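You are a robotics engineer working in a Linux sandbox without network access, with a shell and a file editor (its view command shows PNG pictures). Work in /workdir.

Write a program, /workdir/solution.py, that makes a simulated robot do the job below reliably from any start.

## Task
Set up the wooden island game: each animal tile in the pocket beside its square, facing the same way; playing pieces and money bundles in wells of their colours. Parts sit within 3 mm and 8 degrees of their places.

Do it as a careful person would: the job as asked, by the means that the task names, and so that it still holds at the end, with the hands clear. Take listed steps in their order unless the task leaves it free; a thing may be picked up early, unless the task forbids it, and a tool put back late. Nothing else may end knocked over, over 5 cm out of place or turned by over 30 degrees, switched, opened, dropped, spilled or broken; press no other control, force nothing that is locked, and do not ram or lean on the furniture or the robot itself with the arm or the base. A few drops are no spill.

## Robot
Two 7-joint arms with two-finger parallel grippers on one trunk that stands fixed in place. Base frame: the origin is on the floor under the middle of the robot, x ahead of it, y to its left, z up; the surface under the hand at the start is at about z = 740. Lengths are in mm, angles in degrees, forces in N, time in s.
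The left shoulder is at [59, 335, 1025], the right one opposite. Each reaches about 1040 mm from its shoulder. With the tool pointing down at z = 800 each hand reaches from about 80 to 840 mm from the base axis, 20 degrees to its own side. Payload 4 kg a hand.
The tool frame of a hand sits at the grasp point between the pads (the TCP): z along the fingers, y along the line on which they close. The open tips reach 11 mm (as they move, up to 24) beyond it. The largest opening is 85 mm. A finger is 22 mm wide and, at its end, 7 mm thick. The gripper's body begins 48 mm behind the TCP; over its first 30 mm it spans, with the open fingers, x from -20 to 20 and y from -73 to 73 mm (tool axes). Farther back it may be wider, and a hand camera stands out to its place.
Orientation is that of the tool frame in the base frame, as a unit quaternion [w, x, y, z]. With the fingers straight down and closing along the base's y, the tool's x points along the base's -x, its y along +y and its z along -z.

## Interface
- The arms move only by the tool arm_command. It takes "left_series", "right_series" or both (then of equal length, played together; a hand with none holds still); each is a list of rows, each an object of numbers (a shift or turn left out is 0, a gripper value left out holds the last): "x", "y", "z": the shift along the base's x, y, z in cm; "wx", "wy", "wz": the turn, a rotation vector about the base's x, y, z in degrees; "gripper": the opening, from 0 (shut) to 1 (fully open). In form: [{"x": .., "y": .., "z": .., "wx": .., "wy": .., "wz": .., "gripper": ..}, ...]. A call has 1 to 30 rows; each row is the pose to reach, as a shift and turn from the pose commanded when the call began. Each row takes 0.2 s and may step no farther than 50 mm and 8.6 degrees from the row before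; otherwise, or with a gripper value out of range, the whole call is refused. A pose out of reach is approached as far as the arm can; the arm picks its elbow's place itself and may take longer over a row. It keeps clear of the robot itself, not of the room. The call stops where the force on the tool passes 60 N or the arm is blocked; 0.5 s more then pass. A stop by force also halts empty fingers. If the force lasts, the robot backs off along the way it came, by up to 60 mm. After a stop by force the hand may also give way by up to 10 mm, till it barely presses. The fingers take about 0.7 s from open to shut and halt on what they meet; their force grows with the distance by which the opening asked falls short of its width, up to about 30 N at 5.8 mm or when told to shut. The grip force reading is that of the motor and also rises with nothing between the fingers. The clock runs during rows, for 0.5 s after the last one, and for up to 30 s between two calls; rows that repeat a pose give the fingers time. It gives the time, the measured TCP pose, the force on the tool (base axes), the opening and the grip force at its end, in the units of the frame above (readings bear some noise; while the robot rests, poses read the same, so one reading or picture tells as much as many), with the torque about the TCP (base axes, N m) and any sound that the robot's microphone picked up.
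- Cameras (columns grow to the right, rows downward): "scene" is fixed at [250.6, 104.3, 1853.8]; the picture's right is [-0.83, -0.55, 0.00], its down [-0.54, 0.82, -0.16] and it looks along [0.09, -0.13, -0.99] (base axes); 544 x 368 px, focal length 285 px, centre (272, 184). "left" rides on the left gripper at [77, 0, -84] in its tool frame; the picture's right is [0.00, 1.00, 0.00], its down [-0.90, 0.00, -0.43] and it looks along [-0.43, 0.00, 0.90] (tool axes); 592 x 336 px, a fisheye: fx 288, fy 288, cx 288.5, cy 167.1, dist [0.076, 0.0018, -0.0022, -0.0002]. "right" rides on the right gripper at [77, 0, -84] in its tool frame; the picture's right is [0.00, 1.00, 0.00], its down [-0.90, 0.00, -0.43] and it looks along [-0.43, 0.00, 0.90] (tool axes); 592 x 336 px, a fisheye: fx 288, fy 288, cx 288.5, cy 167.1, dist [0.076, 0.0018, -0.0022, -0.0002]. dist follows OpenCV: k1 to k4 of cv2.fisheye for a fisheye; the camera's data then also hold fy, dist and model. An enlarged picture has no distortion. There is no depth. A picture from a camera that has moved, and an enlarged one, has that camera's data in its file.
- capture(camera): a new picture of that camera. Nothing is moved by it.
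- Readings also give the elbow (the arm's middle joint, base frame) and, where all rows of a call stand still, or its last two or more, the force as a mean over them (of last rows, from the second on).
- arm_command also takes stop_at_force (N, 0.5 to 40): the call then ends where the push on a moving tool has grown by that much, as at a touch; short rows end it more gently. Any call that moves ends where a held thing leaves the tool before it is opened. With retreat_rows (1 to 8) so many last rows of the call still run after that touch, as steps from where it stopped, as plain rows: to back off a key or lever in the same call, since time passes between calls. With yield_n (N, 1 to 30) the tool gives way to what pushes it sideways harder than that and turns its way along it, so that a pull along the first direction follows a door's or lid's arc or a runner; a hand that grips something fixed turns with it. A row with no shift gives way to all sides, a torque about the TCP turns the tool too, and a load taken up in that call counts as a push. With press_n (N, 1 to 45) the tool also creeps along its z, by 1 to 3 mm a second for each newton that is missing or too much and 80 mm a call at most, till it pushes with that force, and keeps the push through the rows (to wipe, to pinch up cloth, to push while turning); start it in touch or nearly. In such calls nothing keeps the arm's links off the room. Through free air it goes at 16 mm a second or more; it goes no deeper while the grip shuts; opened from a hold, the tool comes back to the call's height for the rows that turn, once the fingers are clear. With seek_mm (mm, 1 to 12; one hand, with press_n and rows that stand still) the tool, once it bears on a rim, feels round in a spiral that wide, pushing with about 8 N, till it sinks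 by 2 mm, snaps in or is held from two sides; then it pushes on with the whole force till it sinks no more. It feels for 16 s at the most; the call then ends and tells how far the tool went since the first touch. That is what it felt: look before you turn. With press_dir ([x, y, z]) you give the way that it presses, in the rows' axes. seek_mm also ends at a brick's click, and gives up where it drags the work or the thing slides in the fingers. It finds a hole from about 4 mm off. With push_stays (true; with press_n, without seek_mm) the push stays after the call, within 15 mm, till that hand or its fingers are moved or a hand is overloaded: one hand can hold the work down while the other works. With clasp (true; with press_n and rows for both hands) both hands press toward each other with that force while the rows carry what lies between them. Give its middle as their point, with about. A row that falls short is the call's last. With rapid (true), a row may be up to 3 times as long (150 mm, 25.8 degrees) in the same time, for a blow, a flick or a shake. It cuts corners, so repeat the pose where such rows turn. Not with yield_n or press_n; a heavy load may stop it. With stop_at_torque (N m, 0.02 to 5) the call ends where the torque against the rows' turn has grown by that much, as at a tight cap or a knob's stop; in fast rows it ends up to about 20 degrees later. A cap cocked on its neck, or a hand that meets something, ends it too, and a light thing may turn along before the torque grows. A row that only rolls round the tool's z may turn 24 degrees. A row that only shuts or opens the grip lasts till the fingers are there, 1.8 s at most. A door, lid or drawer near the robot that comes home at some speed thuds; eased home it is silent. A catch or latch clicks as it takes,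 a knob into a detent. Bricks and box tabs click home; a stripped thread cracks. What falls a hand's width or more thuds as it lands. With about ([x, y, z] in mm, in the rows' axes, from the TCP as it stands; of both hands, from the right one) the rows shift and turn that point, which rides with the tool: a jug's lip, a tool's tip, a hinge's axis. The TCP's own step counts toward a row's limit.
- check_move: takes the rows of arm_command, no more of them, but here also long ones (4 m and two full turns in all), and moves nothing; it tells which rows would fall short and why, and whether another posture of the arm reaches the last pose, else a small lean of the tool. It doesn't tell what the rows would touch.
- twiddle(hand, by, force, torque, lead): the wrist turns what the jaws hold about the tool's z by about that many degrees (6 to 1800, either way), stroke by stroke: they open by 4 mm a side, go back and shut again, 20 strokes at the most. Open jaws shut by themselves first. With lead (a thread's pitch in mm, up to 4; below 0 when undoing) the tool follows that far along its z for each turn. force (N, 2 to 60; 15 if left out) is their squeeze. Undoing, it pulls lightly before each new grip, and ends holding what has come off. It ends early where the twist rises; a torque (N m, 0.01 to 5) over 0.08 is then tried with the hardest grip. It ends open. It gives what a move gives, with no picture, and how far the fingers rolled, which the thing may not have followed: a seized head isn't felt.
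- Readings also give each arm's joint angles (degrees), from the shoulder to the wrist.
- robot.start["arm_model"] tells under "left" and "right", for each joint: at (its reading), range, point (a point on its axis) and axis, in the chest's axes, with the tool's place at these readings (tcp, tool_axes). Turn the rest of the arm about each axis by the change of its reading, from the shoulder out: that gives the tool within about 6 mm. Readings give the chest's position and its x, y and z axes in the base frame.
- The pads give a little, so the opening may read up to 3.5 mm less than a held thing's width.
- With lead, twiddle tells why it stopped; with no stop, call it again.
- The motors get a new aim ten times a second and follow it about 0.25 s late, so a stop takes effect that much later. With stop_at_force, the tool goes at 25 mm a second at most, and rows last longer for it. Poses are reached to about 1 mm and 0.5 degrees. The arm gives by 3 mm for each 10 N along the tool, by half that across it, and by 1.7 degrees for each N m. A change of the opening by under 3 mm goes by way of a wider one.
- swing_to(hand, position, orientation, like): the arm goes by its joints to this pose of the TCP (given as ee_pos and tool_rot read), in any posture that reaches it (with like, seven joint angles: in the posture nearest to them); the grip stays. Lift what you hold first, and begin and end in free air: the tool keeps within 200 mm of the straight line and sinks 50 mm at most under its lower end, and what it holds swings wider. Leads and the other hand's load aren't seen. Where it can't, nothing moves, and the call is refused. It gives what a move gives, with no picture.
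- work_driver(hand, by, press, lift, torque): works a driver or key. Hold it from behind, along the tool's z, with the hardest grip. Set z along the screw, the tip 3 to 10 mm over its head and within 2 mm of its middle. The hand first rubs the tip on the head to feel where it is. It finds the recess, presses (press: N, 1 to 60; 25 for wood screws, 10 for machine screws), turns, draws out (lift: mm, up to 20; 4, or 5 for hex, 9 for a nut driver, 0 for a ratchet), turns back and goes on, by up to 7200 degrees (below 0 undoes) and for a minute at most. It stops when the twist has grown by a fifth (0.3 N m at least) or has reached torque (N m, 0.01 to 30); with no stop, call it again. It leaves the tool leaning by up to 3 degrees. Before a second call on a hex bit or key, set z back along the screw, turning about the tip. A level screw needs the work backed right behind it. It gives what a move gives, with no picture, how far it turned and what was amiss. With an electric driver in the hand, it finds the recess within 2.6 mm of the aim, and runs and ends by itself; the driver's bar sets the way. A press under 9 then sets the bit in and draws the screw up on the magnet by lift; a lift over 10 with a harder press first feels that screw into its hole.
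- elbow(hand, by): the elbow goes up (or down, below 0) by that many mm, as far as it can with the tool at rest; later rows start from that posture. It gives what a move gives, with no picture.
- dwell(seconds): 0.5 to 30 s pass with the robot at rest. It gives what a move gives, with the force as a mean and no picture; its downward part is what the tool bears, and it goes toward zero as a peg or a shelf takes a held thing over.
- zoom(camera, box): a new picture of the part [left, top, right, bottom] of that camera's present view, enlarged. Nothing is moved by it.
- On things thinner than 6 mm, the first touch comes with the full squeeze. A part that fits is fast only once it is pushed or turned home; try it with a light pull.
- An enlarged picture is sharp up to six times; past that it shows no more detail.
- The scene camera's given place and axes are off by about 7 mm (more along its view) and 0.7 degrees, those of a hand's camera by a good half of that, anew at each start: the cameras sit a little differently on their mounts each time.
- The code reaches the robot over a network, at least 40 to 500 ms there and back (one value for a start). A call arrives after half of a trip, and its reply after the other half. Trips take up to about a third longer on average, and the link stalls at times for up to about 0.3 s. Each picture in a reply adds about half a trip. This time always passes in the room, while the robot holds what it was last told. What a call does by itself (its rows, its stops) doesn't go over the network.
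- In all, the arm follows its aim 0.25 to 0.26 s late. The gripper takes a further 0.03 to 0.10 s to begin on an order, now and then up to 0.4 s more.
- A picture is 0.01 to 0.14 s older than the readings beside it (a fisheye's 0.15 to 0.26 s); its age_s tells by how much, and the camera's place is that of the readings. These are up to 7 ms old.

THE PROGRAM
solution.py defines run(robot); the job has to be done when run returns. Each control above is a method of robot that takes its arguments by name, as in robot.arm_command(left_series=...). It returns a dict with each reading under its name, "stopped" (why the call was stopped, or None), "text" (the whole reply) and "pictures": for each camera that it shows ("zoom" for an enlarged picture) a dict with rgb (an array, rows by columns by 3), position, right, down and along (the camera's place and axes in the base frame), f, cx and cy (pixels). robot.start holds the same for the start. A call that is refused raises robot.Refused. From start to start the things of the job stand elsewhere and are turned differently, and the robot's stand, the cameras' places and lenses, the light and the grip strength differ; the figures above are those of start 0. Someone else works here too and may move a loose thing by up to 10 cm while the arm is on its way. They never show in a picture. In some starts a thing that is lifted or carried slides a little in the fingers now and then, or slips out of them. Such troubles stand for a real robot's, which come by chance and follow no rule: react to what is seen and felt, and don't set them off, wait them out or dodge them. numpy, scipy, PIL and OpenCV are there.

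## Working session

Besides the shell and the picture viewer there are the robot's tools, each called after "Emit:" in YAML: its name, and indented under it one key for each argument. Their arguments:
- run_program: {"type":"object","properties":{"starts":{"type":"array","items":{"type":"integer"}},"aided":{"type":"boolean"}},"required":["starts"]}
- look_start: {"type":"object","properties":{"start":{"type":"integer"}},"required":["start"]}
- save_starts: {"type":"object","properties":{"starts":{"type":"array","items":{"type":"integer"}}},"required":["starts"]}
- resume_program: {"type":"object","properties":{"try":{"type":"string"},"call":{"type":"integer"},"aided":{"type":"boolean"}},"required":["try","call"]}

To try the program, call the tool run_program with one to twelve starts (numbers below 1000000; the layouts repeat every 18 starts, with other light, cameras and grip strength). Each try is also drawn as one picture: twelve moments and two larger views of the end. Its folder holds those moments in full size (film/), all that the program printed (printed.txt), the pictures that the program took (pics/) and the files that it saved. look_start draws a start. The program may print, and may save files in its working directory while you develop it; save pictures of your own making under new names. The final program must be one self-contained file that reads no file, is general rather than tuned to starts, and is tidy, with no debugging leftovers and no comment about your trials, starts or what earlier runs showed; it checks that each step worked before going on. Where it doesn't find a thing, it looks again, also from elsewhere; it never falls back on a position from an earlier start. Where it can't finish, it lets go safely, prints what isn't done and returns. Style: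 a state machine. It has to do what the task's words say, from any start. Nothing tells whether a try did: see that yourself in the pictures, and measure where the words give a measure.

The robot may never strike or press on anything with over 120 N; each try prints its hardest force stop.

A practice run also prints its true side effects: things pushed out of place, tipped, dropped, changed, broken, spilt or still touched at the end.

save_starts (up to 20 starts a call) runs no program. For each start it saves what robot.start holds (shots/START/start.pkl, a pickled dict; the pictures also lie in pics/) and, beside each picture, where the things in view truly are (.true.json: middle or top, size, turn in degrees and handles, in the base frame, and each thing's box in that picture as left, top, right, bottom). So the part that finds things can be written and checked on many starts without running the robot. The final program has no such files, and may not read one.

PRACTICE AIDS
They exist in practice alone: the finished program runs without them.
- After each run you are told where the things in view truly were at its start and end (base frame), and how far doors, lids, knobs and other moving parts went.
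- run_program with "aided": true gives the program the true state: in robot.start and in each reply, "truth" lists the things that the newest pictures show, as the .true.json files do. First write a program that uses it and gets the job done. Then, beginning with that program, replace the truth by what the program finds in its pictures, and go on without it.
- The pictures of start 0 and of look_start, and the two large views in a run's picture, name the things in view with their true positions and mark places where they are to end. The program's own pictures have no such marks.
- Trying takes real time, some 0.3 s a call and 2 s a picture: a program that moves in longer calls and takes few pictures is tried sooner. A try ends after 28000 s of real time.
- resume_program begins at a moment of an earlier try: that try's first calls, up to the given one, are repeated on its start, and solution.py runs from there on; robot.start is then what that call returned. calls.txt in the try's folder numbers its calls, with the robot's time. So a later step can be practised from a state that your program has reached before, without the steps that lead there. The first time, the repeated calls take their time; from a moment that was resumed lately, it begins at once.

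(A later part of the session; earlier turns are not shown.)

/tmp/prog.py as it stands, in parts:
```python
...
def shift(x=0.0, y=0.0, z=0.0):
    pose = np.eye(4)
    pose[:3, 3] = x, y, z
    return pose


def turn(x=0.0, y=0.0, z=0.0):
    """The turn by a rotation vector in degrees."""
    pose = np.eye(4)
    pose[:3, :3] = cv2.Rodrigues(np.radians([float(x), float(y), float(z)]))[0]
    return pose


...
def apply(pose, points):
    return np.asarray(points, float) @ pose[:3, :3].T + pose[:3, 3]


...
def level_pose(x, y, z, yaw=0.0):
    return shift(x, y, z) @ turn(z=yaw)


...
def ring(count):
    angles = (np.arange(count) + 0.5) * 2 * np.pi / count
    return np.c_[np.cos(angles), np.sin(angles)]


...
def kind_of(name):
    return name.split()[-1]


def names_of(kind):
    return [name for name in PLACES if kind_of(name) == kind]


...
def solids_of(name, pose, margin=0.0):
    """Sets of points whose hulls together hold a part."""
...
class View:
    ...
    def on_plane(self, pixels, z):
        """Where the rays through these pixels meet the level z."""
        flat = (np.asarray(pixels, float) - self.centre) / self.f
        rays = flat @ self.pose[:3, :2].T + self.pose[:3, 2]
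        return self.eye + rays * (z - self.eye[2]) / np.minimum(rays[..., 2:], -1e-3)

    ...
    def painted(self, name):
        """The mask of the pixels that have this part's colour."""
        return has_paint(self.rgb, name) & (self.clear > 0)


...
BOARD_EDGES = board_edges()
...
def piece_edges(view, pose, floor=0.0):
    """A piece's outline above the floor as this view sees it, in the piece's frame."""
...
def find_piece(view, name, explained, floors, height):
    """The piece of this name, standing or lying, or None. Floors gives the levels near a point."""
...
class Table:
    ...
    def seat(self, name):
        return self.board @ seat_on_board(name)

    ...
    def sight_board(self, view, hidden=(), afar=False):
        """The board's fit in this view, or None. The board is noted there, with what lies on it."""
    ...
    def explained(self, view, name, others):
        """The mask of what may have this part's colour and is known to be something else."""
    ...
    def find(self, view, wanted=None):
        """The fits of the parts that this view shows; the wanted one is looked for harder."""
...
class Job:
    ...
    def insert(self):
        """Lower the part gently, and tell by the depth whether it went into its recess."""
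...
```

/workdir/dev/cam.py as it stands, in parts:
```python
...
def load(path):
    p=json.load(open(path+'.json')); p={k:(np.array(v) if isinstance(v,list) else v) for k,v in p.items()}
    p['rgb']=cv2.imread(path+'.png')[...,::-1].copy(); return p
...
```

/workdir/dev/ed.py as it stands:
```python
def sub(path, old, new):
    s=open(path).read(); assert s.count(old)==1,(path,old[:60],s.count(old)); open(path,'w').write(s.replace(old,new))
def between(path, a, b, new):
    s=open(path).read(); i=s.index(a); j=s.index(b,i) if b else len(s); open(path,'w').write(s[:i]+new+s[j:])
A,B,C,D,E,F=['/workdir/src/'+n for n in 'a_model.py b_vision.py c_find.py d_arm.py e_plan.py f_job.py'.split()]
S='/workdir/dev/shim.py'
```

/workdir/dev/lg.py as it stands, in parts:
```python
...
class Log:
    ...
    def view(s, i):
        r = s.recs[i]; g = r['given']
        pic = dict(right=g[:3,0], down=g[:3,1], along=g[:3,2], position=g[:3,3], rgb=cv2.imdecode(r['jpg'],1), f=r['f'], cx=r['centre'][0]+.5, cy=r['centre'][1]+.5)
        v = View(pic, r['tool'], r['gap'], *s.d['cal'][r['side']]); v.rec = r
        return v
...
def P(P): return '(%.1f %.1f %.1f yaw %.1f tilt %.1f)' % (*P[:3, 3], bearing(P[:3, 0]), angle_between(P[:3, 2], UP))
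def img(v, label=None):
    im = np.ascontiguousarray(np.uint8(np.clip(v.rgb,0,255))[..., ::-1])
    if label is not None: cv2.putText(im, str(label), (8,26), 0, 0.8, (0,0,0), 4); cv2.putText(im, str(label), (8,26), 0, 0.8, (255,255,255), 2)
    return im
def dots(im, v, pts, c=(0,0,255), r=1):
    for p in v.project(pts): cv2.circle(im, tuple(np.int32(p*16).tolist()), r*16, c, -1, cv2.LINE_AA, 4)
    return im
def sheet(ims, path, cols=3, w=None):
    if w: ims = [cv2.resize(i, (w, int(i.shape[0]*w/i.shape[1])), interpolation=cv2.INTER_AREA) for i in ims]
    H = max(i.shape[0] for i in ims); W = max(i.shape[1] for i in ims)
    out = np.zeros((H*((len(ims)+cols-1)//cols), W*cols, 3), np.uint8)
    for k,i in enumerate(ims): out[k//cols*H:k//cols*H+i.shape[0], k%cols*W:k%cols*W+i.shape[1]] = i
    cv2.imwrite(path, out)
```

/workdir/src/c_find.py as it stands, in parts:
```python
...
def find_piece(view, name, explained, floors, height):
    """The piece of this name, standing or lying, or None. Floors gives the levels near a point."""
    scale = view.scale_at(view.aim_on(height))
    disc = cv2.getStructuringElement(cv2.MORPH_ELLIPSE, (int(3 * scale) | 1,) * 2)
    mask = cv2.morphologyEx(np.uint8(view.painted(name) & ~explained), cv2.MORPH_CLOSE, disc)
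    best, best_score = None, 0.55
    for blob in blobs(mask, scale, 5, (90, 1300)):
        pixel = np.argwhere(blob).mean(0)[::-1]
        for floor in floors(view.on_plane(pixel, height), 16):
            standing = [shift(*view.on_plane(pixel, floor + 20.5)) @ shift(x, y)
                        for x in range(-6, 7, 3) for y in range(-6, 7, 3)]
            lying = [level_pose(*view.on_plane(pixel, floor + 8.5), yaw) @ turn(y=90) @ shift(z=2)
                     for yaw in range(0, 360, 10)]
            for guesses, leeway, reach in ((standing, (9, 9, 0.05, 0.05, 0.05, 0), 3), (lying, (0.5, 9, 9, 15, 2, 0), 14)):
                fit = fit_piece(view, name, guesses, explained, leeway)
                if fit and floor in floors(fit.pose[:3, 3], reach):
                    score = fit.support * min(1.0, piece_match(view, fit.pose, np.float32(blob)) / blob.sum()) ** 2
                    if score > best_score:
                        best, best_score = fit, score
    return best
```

View /workdir/pics/s1.png

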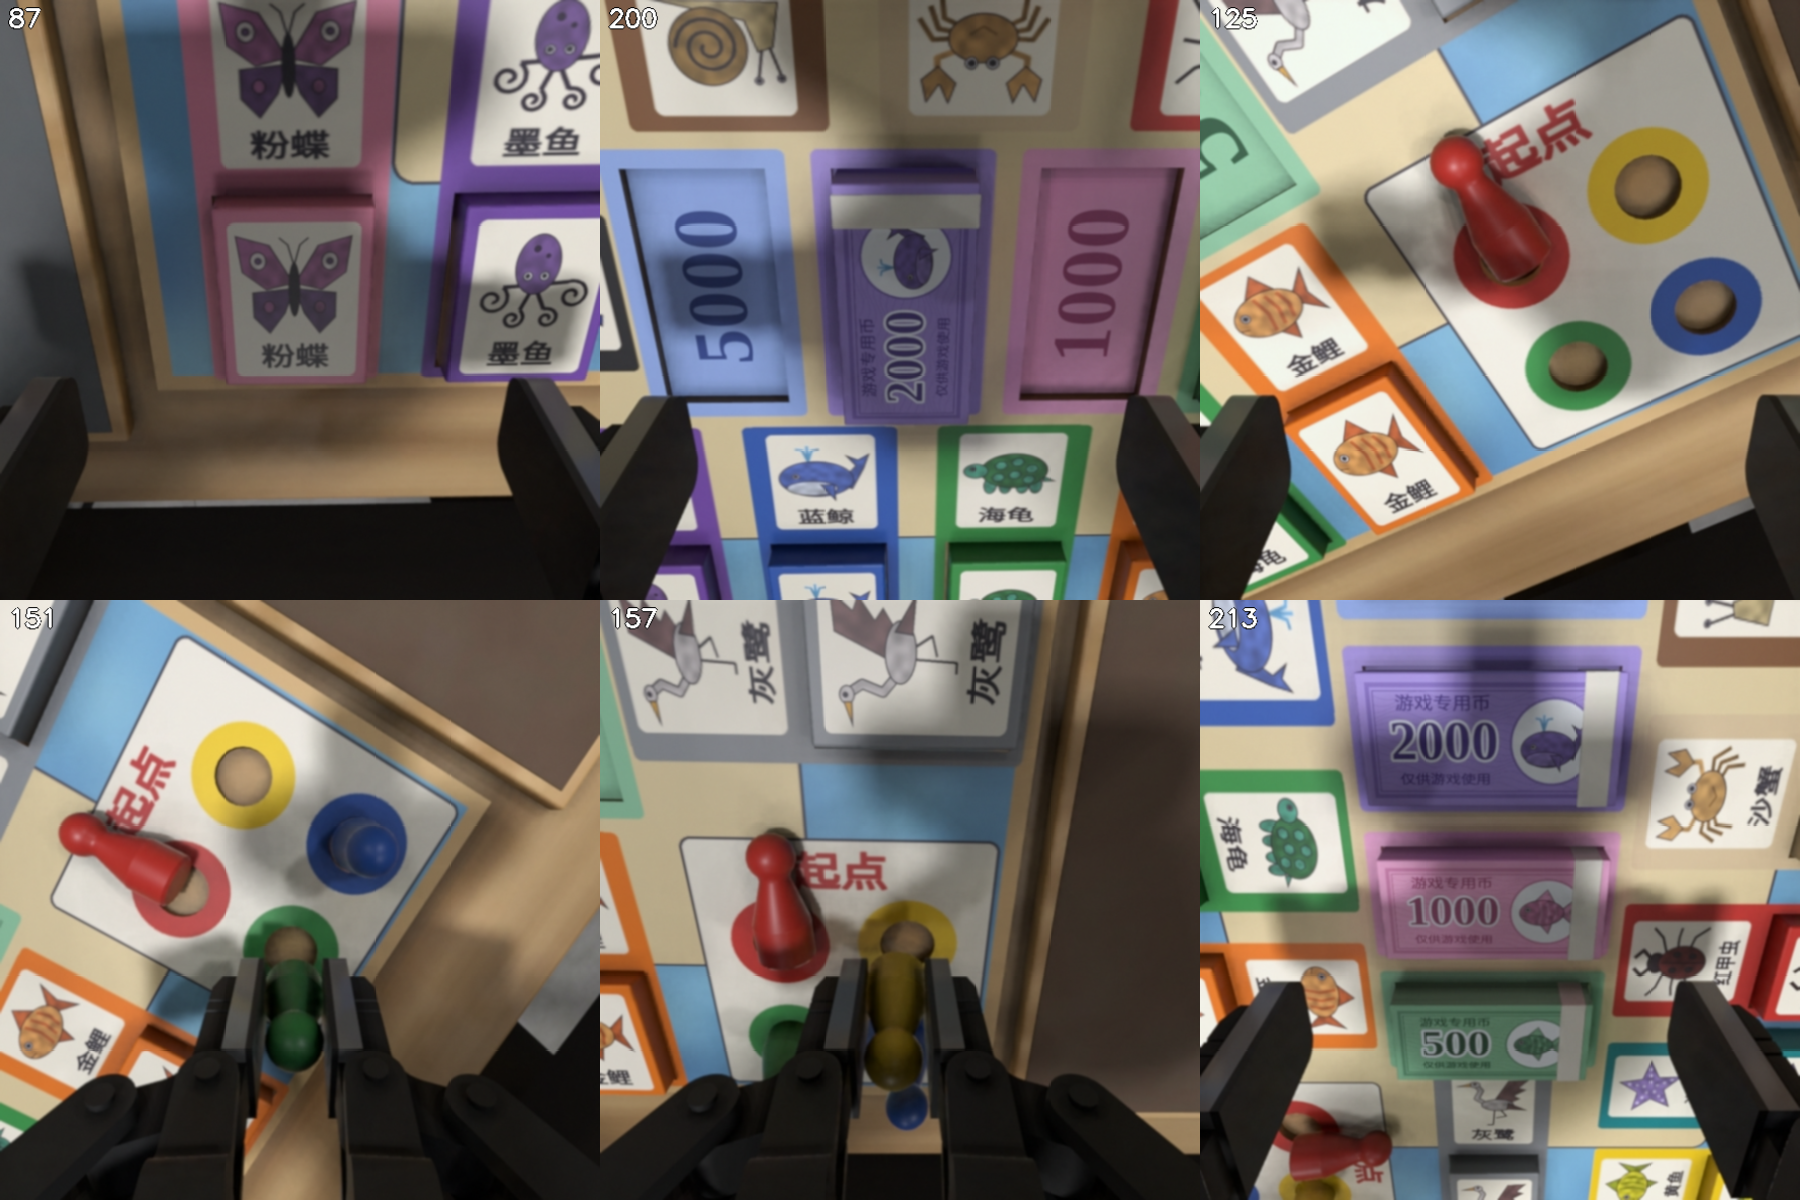

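```bash
cd /workdir; cat > /tmp/o2.py <<'EOF'
import sys; sys.path.insert(0,'/workdir/dev')
from lg import *
L=Log(9)
T=pickle.load(open('/tmp/T9.pkl','rb'))
b0=T.board.copy()
print(P(b0))
ims=[]
for i in (125,126,127,151,157,213):
    v=L.view(i); T.board=b0.copy(); T.parts={}
    f=T.sight_board(v, afar=False) or T.sight_board(v, afar=True)
    print(i, f and (P(f.pose), f.support))
    name='red playing piece'
    ex=T.explained(v,name,{})
    im=img(v,i); m=v.painted(name)
    im[m&~ex]=(0,255,255); im[m&ex]=(255,0,255); 
    im[ex&~m]=im[ex&~m]//2+np.uint8([100,0,0])
    ims.append(im)
    fit=find_piece(v,name,ex,T.floors,765)
    print('   ',fit and (P(fit.pose),fit.support))
sheet(ims,'pics/s1.png',3,w=600)
EOF
python3 /tmp/o2.py
```

```text
(463.2 19.8 755.3 yaw -0.0 tilt 0.0)
125 ('(468.0 12.6 754.8 yaw -0.6 tilt 0.0)', np.float64(0.9135802469135802))
    None
126 ('(468.1 12.4 755.1 yaw -0.6 tilt 0.0)', np.float64(0.9736842105263158))
    None
127 ('(468.3 12.4 755.0 yaw -0.6 tilt 0.0)', np.float64(0.951559934318555))
    None
151 ('(468.7 14.5 755.3 yaw -0.9 tilt 0.0)', np.float64(0.9408602150537635))
    None
157 ('(467.1 15.4 755.4 yaw -1.2 tilt 0.0)', np.float64(0.8061224489795918))
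    None
213 ('(462.9 17.4 755.1 yaw -0.3 tilt 0.0)', np.float64(0.8917647058823529))
    ('(561.6 -32.8 763.8 yaw 71.0 tilt 90.4)', np.float64(0.6402151451694282))
```

View /workdir/pics/s1.png

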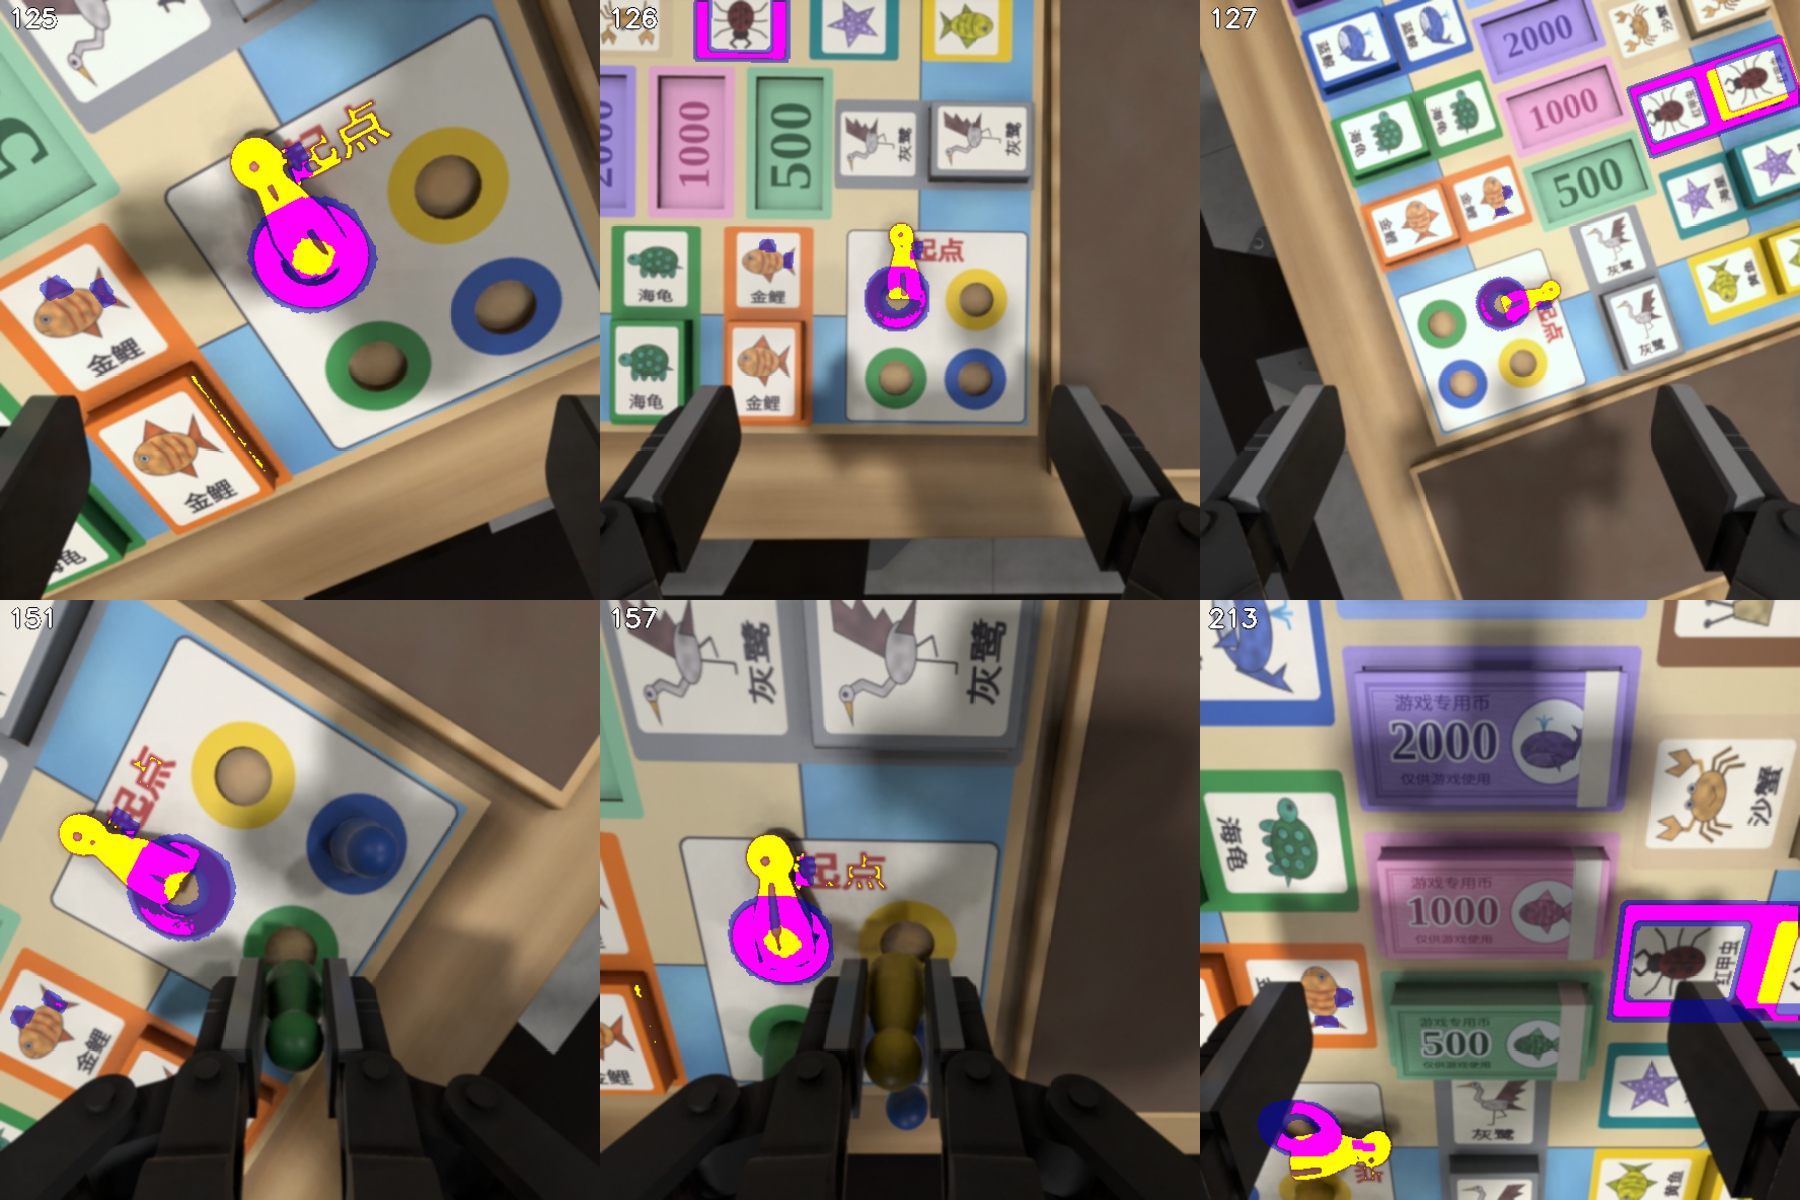

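```bash
cd /workdir; cat > /tmp/e1.py <<'EOF'
from ed import *
sub(C,"""            standing = [shift(*view.on_plane(pixel, floor + 20.5)) @ shift(x, y)
                        for x in range(-6, 7, 3) for y in range(-6, 7, 3)]
            lying = [level_pose(*view.on_plane(pixel, floor + 8.5), yaw) @ turn(y=90) @ shift(z=2)
                     for yaw in range(0, 360, 10)]
""","""            standing = [shift(*view.on_plane(pixel, floor + rise)[:2] + aside, floor + 20.5)
                        for rise in (12, 20, 28, 34) for aside in np.vstack([[0, 0], 3 * ring(6), 6 * ring(10)])]
            lying = [level_pose(*view.on_plane(pixel, floor + 8.5), yaw) @ turn(y=90) @ shift(z=along)
                     for yaw in range(0, 360, 10) for along in (-12, -5, 2, 9)]
""")
EOF
PYTHONPATH=dev python3 /tmp/e1.py; cat > /tmp/o2.py <<'EOF'
import sys,time; sys.path.insert(0,'/workdir/dev')
from lg import *
L=Log(9)
T=pickle.load(open('/tmp/T9.pkl','rb'))
b0=T.board.copy()
ims=[]
for i in (125,126,127,151,152,157,158,213):
    v=L.view(i); T.board=b0.copy(); T.parts={}
    f=T.sight_board(v, afar=False) or T.sight_board(v, afar=True)
    T.parts={n:T.seat(n) for n in names_of('tile')}
    print(i, f and (P(f.pose), f.support))
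    im=img(v,i)
    t=time.time()
    for n,fit in T.find(v).items():
        if kind_of(n)=='piece':
            print('   ',n,P(fit.pose),fit.support)
            dots(im,v,apply(fit.pose,piece_edges(v,fit.pose).points),(0,255,255))
    print(time.time()-t)
    ims.append(im)
sheet(ims,'pics/s1.png',4,w=450)
EOF
python3 /tmp/o2.py
```

```text
125 ('(468.0 12.6 754.8 yaw -0.6 tilt 0.0)', np.float64(0.9135802469135802))
    red playing piece (402.5 -130.9 763.6 yaw -5.4 tilt 88.8) 0.6887825214574962
1.5868315696716309
126 ('(468.1 12.4 755.1 yaw -0.6 tilt 0.0)', np.float64(0.9736842105263158))
1.7838263511657715
127 ('(468.3 12.4 755.0 yaw -0.6 tilt 0.0)', np.float64(0.951559934318555))
2.3953018188476562
151 ('(468.7 14.5 755.3 yaw -0.9 tilt 0.0)', np.float64(0.9408602150537635))
    green playing piece (327.7 -110.8 775.8 yaw -0.0 tilt 0.0) 0.6039640194220103
    red playing piece (402.5 -128.5 763.6 yaw 177.0 tilt 92.7) 0.6612570478279534
1.5770111083984375
152 ('(466.6 15.6 755.4 yaw -1.1 tilt 0.0)', np.float64(0.863849765258216))
    red playing piece (400.5 -127.8 763.5 yaw -179.3 tilt 94.7) 0.6240060625100788
1.6683826446533203
157 ('(467.1 15.4 755.4 yaw -1.2 tilt 0.0)', np.float64(0.8061224489795918))
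    yellow playing piece (357.1 -163.4 775.8 yaw 0.0 tilt 0.0) 0.6622299209676588
    red playing piece (400.6 -127.9 763.5 yaw 0.7 tilt 88.4) 0.7118762666978671
1.8869669437408447
158 ('(467.0 15.8 755.4 yaw -1.2 tilt 0.0)', np.float64(0.912568306010929))
    blue playing piece (338.2 -167.5 775.8 yaw -0.0 tilt 0.0) 0.6216071651803741
    red playing piece (400.3 -127.2 763.5 yaw -158.6 tilt 90.1) 0.718766706157935
3.5403335094451904
213 ('(462.9 17.4 755.1 yaw -0.3 tilt 0.0)', np.float64(0.8917647058823529))
1.6959724426269531
```

View /workdir/pics/s1.png

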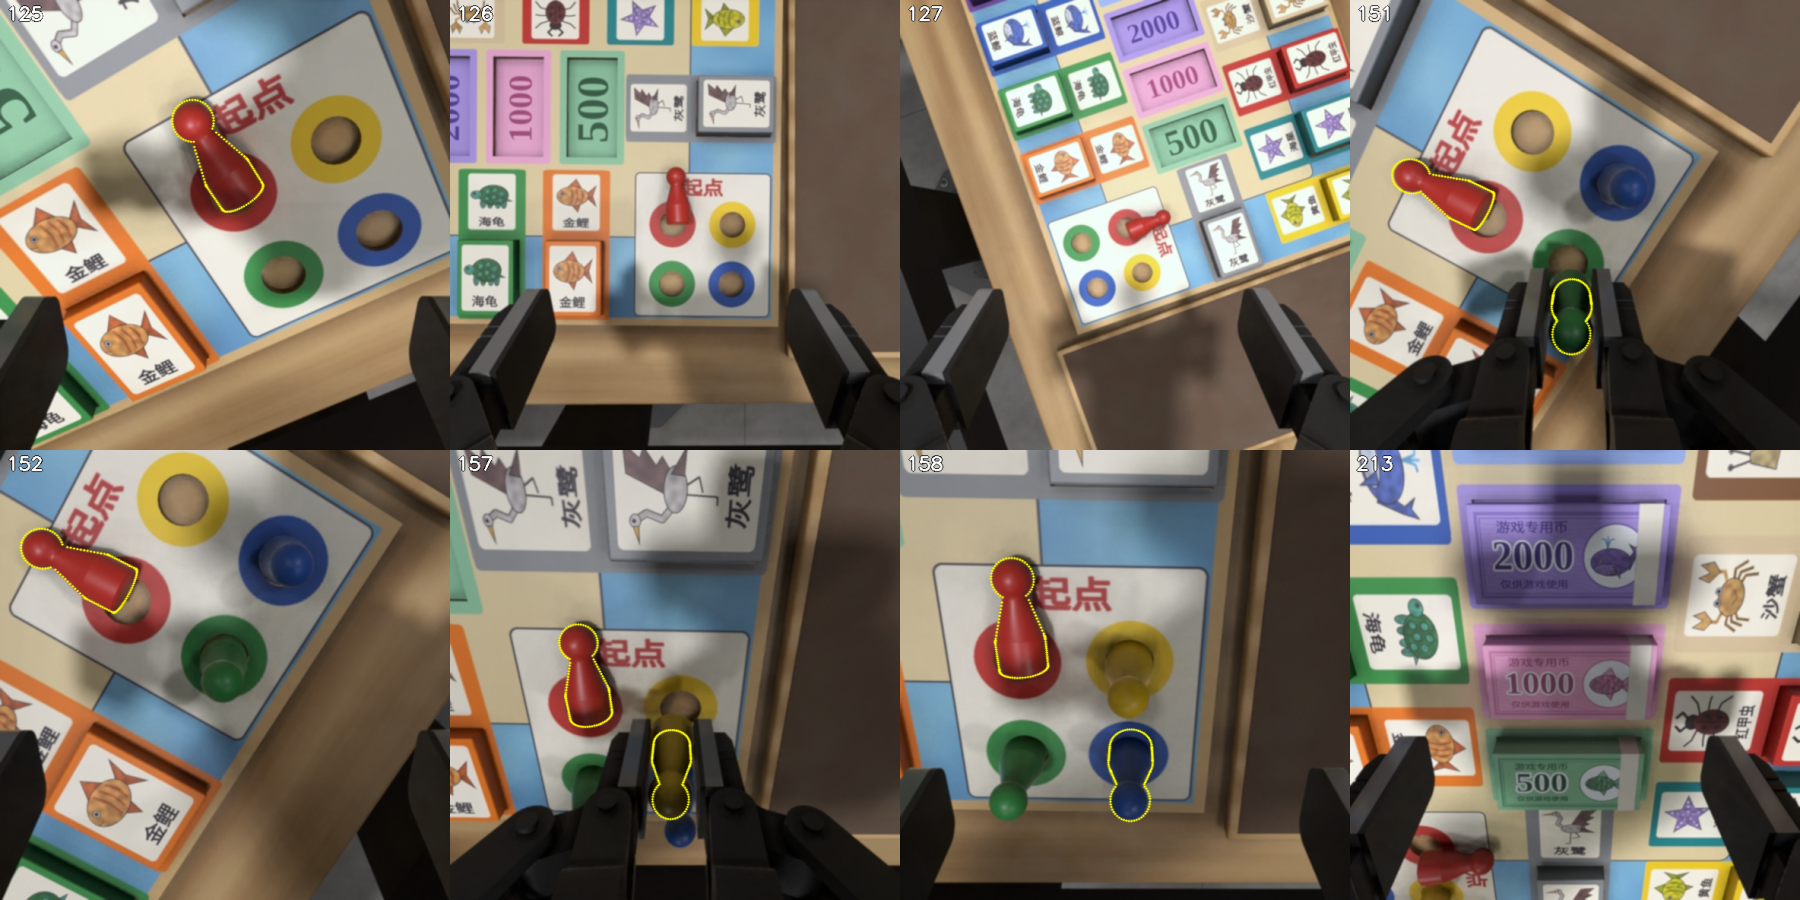

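```bash
cd /workdir; cat > /tmp/o3.py <<'EOF'
import sys,time; sys.path.insert(0,'/workdir/dev')
from lg import *
L=Log(9)
T=pickle.load(open('/tmp/T9.pkl','rb'))
b0=T.board.copy()
ofe=prog.fit_edges
def fe(*a,**k):
    f=ofe(*a,**k); print('      fe',P(f.pose),'%.2f %.2f'%(f.support,f.seen)); return f
ofp=prog.fit_piece
def fp(*a,**k):
    f=ofp(*a,**k); print('    fp',f and '%.2f'%f.support); return f
for i in (126,127,213):
    v=L.view(i); T.board=b0.copy(); T.parts={}
    f=T.sight_board(v, afar=False) or T.sight_board(v, afar=True)
    T.parts={n:T.seat(n) for n in names_of('tile')}
    name='red playing piece'
    prog.fit_edges=fe; prog.fit_piece=fp
    print(i); find_piece(v,name,T.explained(v,name,T.parts),T.floors,765)
    prog.fit_edges=ofe; prog.fit_piece=ofp
ims=[]
prog.fit_edges=fe
for i,name in ((87,'pink moth tile'),(200,'purple money bundle')):
    v=L.view(i)
    for g in (b0, shift(4.5,-2)@b0, shift(4.5,-7)@b0, shift(-3,3)@b0):
        T.board=g.copy(); T.parts={}
        f=T.sight_board(v, solids_of(name,T.seat(name),3.0)); print(i,P(g),f and (P(f.pose),f.support,len(f.matches[0])))
        if f: ims.append(dots(img(v,i),v,apply(f.pose,BOARD_EDGES.points),(0,255,255)))
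sheet(ims,'pics/s1.png',4,w=450)
EOF
python3 /tmp/o3.py
```

```text
126
      fe (409.7 -132.0 775.8 yaw 0.0 tilt 0.0) 0.45 1.00
    fp None
      fe (404.4 -131.4 763.8 yaw -164.7 tilt 90.2) 0.34 1.00
    fp None
127
      fe (407.9 -130.4 775.8 yaw -0.0 tilt 0.0) 0.35 1.00
    fp None
      fe (397.5 -131.4 763.8 yaw 158.6 tilt 90.1) 0.23 1.00
    fp None
213
      fe (394.7 -126.7 775.8 yaw 0.0 tilt 0.0) 0.24 0.72
    fp None
      fe (399.1 -128.9 763.9 yaw -160.0 tilt 91.8) 0.40 1.00
    fp None
      fe (376.4 175.0 755.2 yaw -0.3 tilt 0.0) 0.87 0.92
      fe (376.6 174.9 755.2 yaw -0.6 tilt 0.0) 0.97 0.97
87 (463.2 19.8 755.3 yaw -0.0 tilt 0.0) ('(462.1 18.7 755.2 yaw -0.6 tilt 0.0)', np.float64(0.872), 60)
      fe (375.8 174.4 755.2 yaw -0.4 tilt 0.0) 0.97 0.88
      fe (376.0 174.2 755.3 yaw -0.6 tilt 0.0) 0.96 0.93
87 (467.7 17.8 755.3 yaw -0.0 tilt 0.0) ('(465.0 18.7 755.3 yaw -0.6 tilt 0.0)', np.float64(0.970873786407767), 52)
      fe (376.5 168.6 755.3 yaw 0.4 tilt 0.0) 0.60 0.88
      fe (377.0 176.2 755.2 yaw -0.4 tilt 0.0) 0.99 0.86
      fe (377.0 176.1 755.3 yaw -0.6 tilt 0.0) 0.98 0.91
87 (467.7 12.8 755.3 yaw -0.0 tilt 0.0) ('(464.9 18.7 755.3 yaw -0.6 tilt 0.0)', np.float64(0.9896907216494846), 50)
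      fe (375.2 174.4 755.4 yaw -0.1 tilt 0.0) 0.18 0.87
      fe (382.5 171.5 755.3 yaw -0.5 tilt 0.0) 0.98 0.74
      fe (382.7 171.4 755.3 yaw -0.6 tilt 0.0) 0.95 0.79
87 (460.2 22.8 755.3 yaw -0.0 tilt 0.0) ('(465.2 18.7 755.3 yaw -0.6 tilt 0.0)', np.float64(0.9831932773109243), 56)
      fe (445.3 43.1 755.1 yaw -0.3 tilt 0.0) 0.95 0.95
      fe (445.3 43.1 755.2 yaw -0.3 tilt 0.0) 0.93 0.93
200 (463.2 19.8 755.3 yaw -0.0 tilt 0.0) ('(463.2 17.6 755.2 yaw -0.3 tilt 0.0)', np.float64(0.9507874015748031), 313)
      fe (445.2 45.9 755.2 yaw -0.3 tilt 0.0) 0.75 0.92
      fe (445.2 45.9 755.2 yaw -0.3 tilt 0.0) 0.79 0.91
200 (467.7 17.8 755.3 yaw -0.0 tilt 0.0) ('(467.6 17.5 755.2 yaw -0.3 tilt 0.0)', np.float64(0.754601226993865), 260)
      fe (444.6 48.8 755.1 yaw -0.3 tilt 0.0) 0.29 0.93
      fe (440.3 53.9 755.1 yaw -0.3 tilt 0.0) 0.96 0.89
      fe (440.2 53.8 755.2 yaw -0.3 tilt 0.0) 0.94 0.87
200 (467.7 12.8 755.3 yaw -0.0 tilt 0.0) ('(463.2 17.6 755.2 yaw -0.3 tilt 0.0)', np.float64(0.9580712788259959), 295)
      fe (442.8 43.2 755.1 yaw -0.3 tilt 0.0) 0.29 0.92
      fe (447.3 38.1 755.1 yaw -0.2 tilt 0.0) 0.95 0.89
      fe (447.3 38.0 755.2 yaw -0.3 tilt 0.0) 0.92 0.87
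200 (460.2 22.8 755.3 yaw -0.0 tilt 0.0) ('(463.2 17.6 755.2 yaw -0.3 tilt 0.0)', np.float64(0.945031712473573), 284)
```

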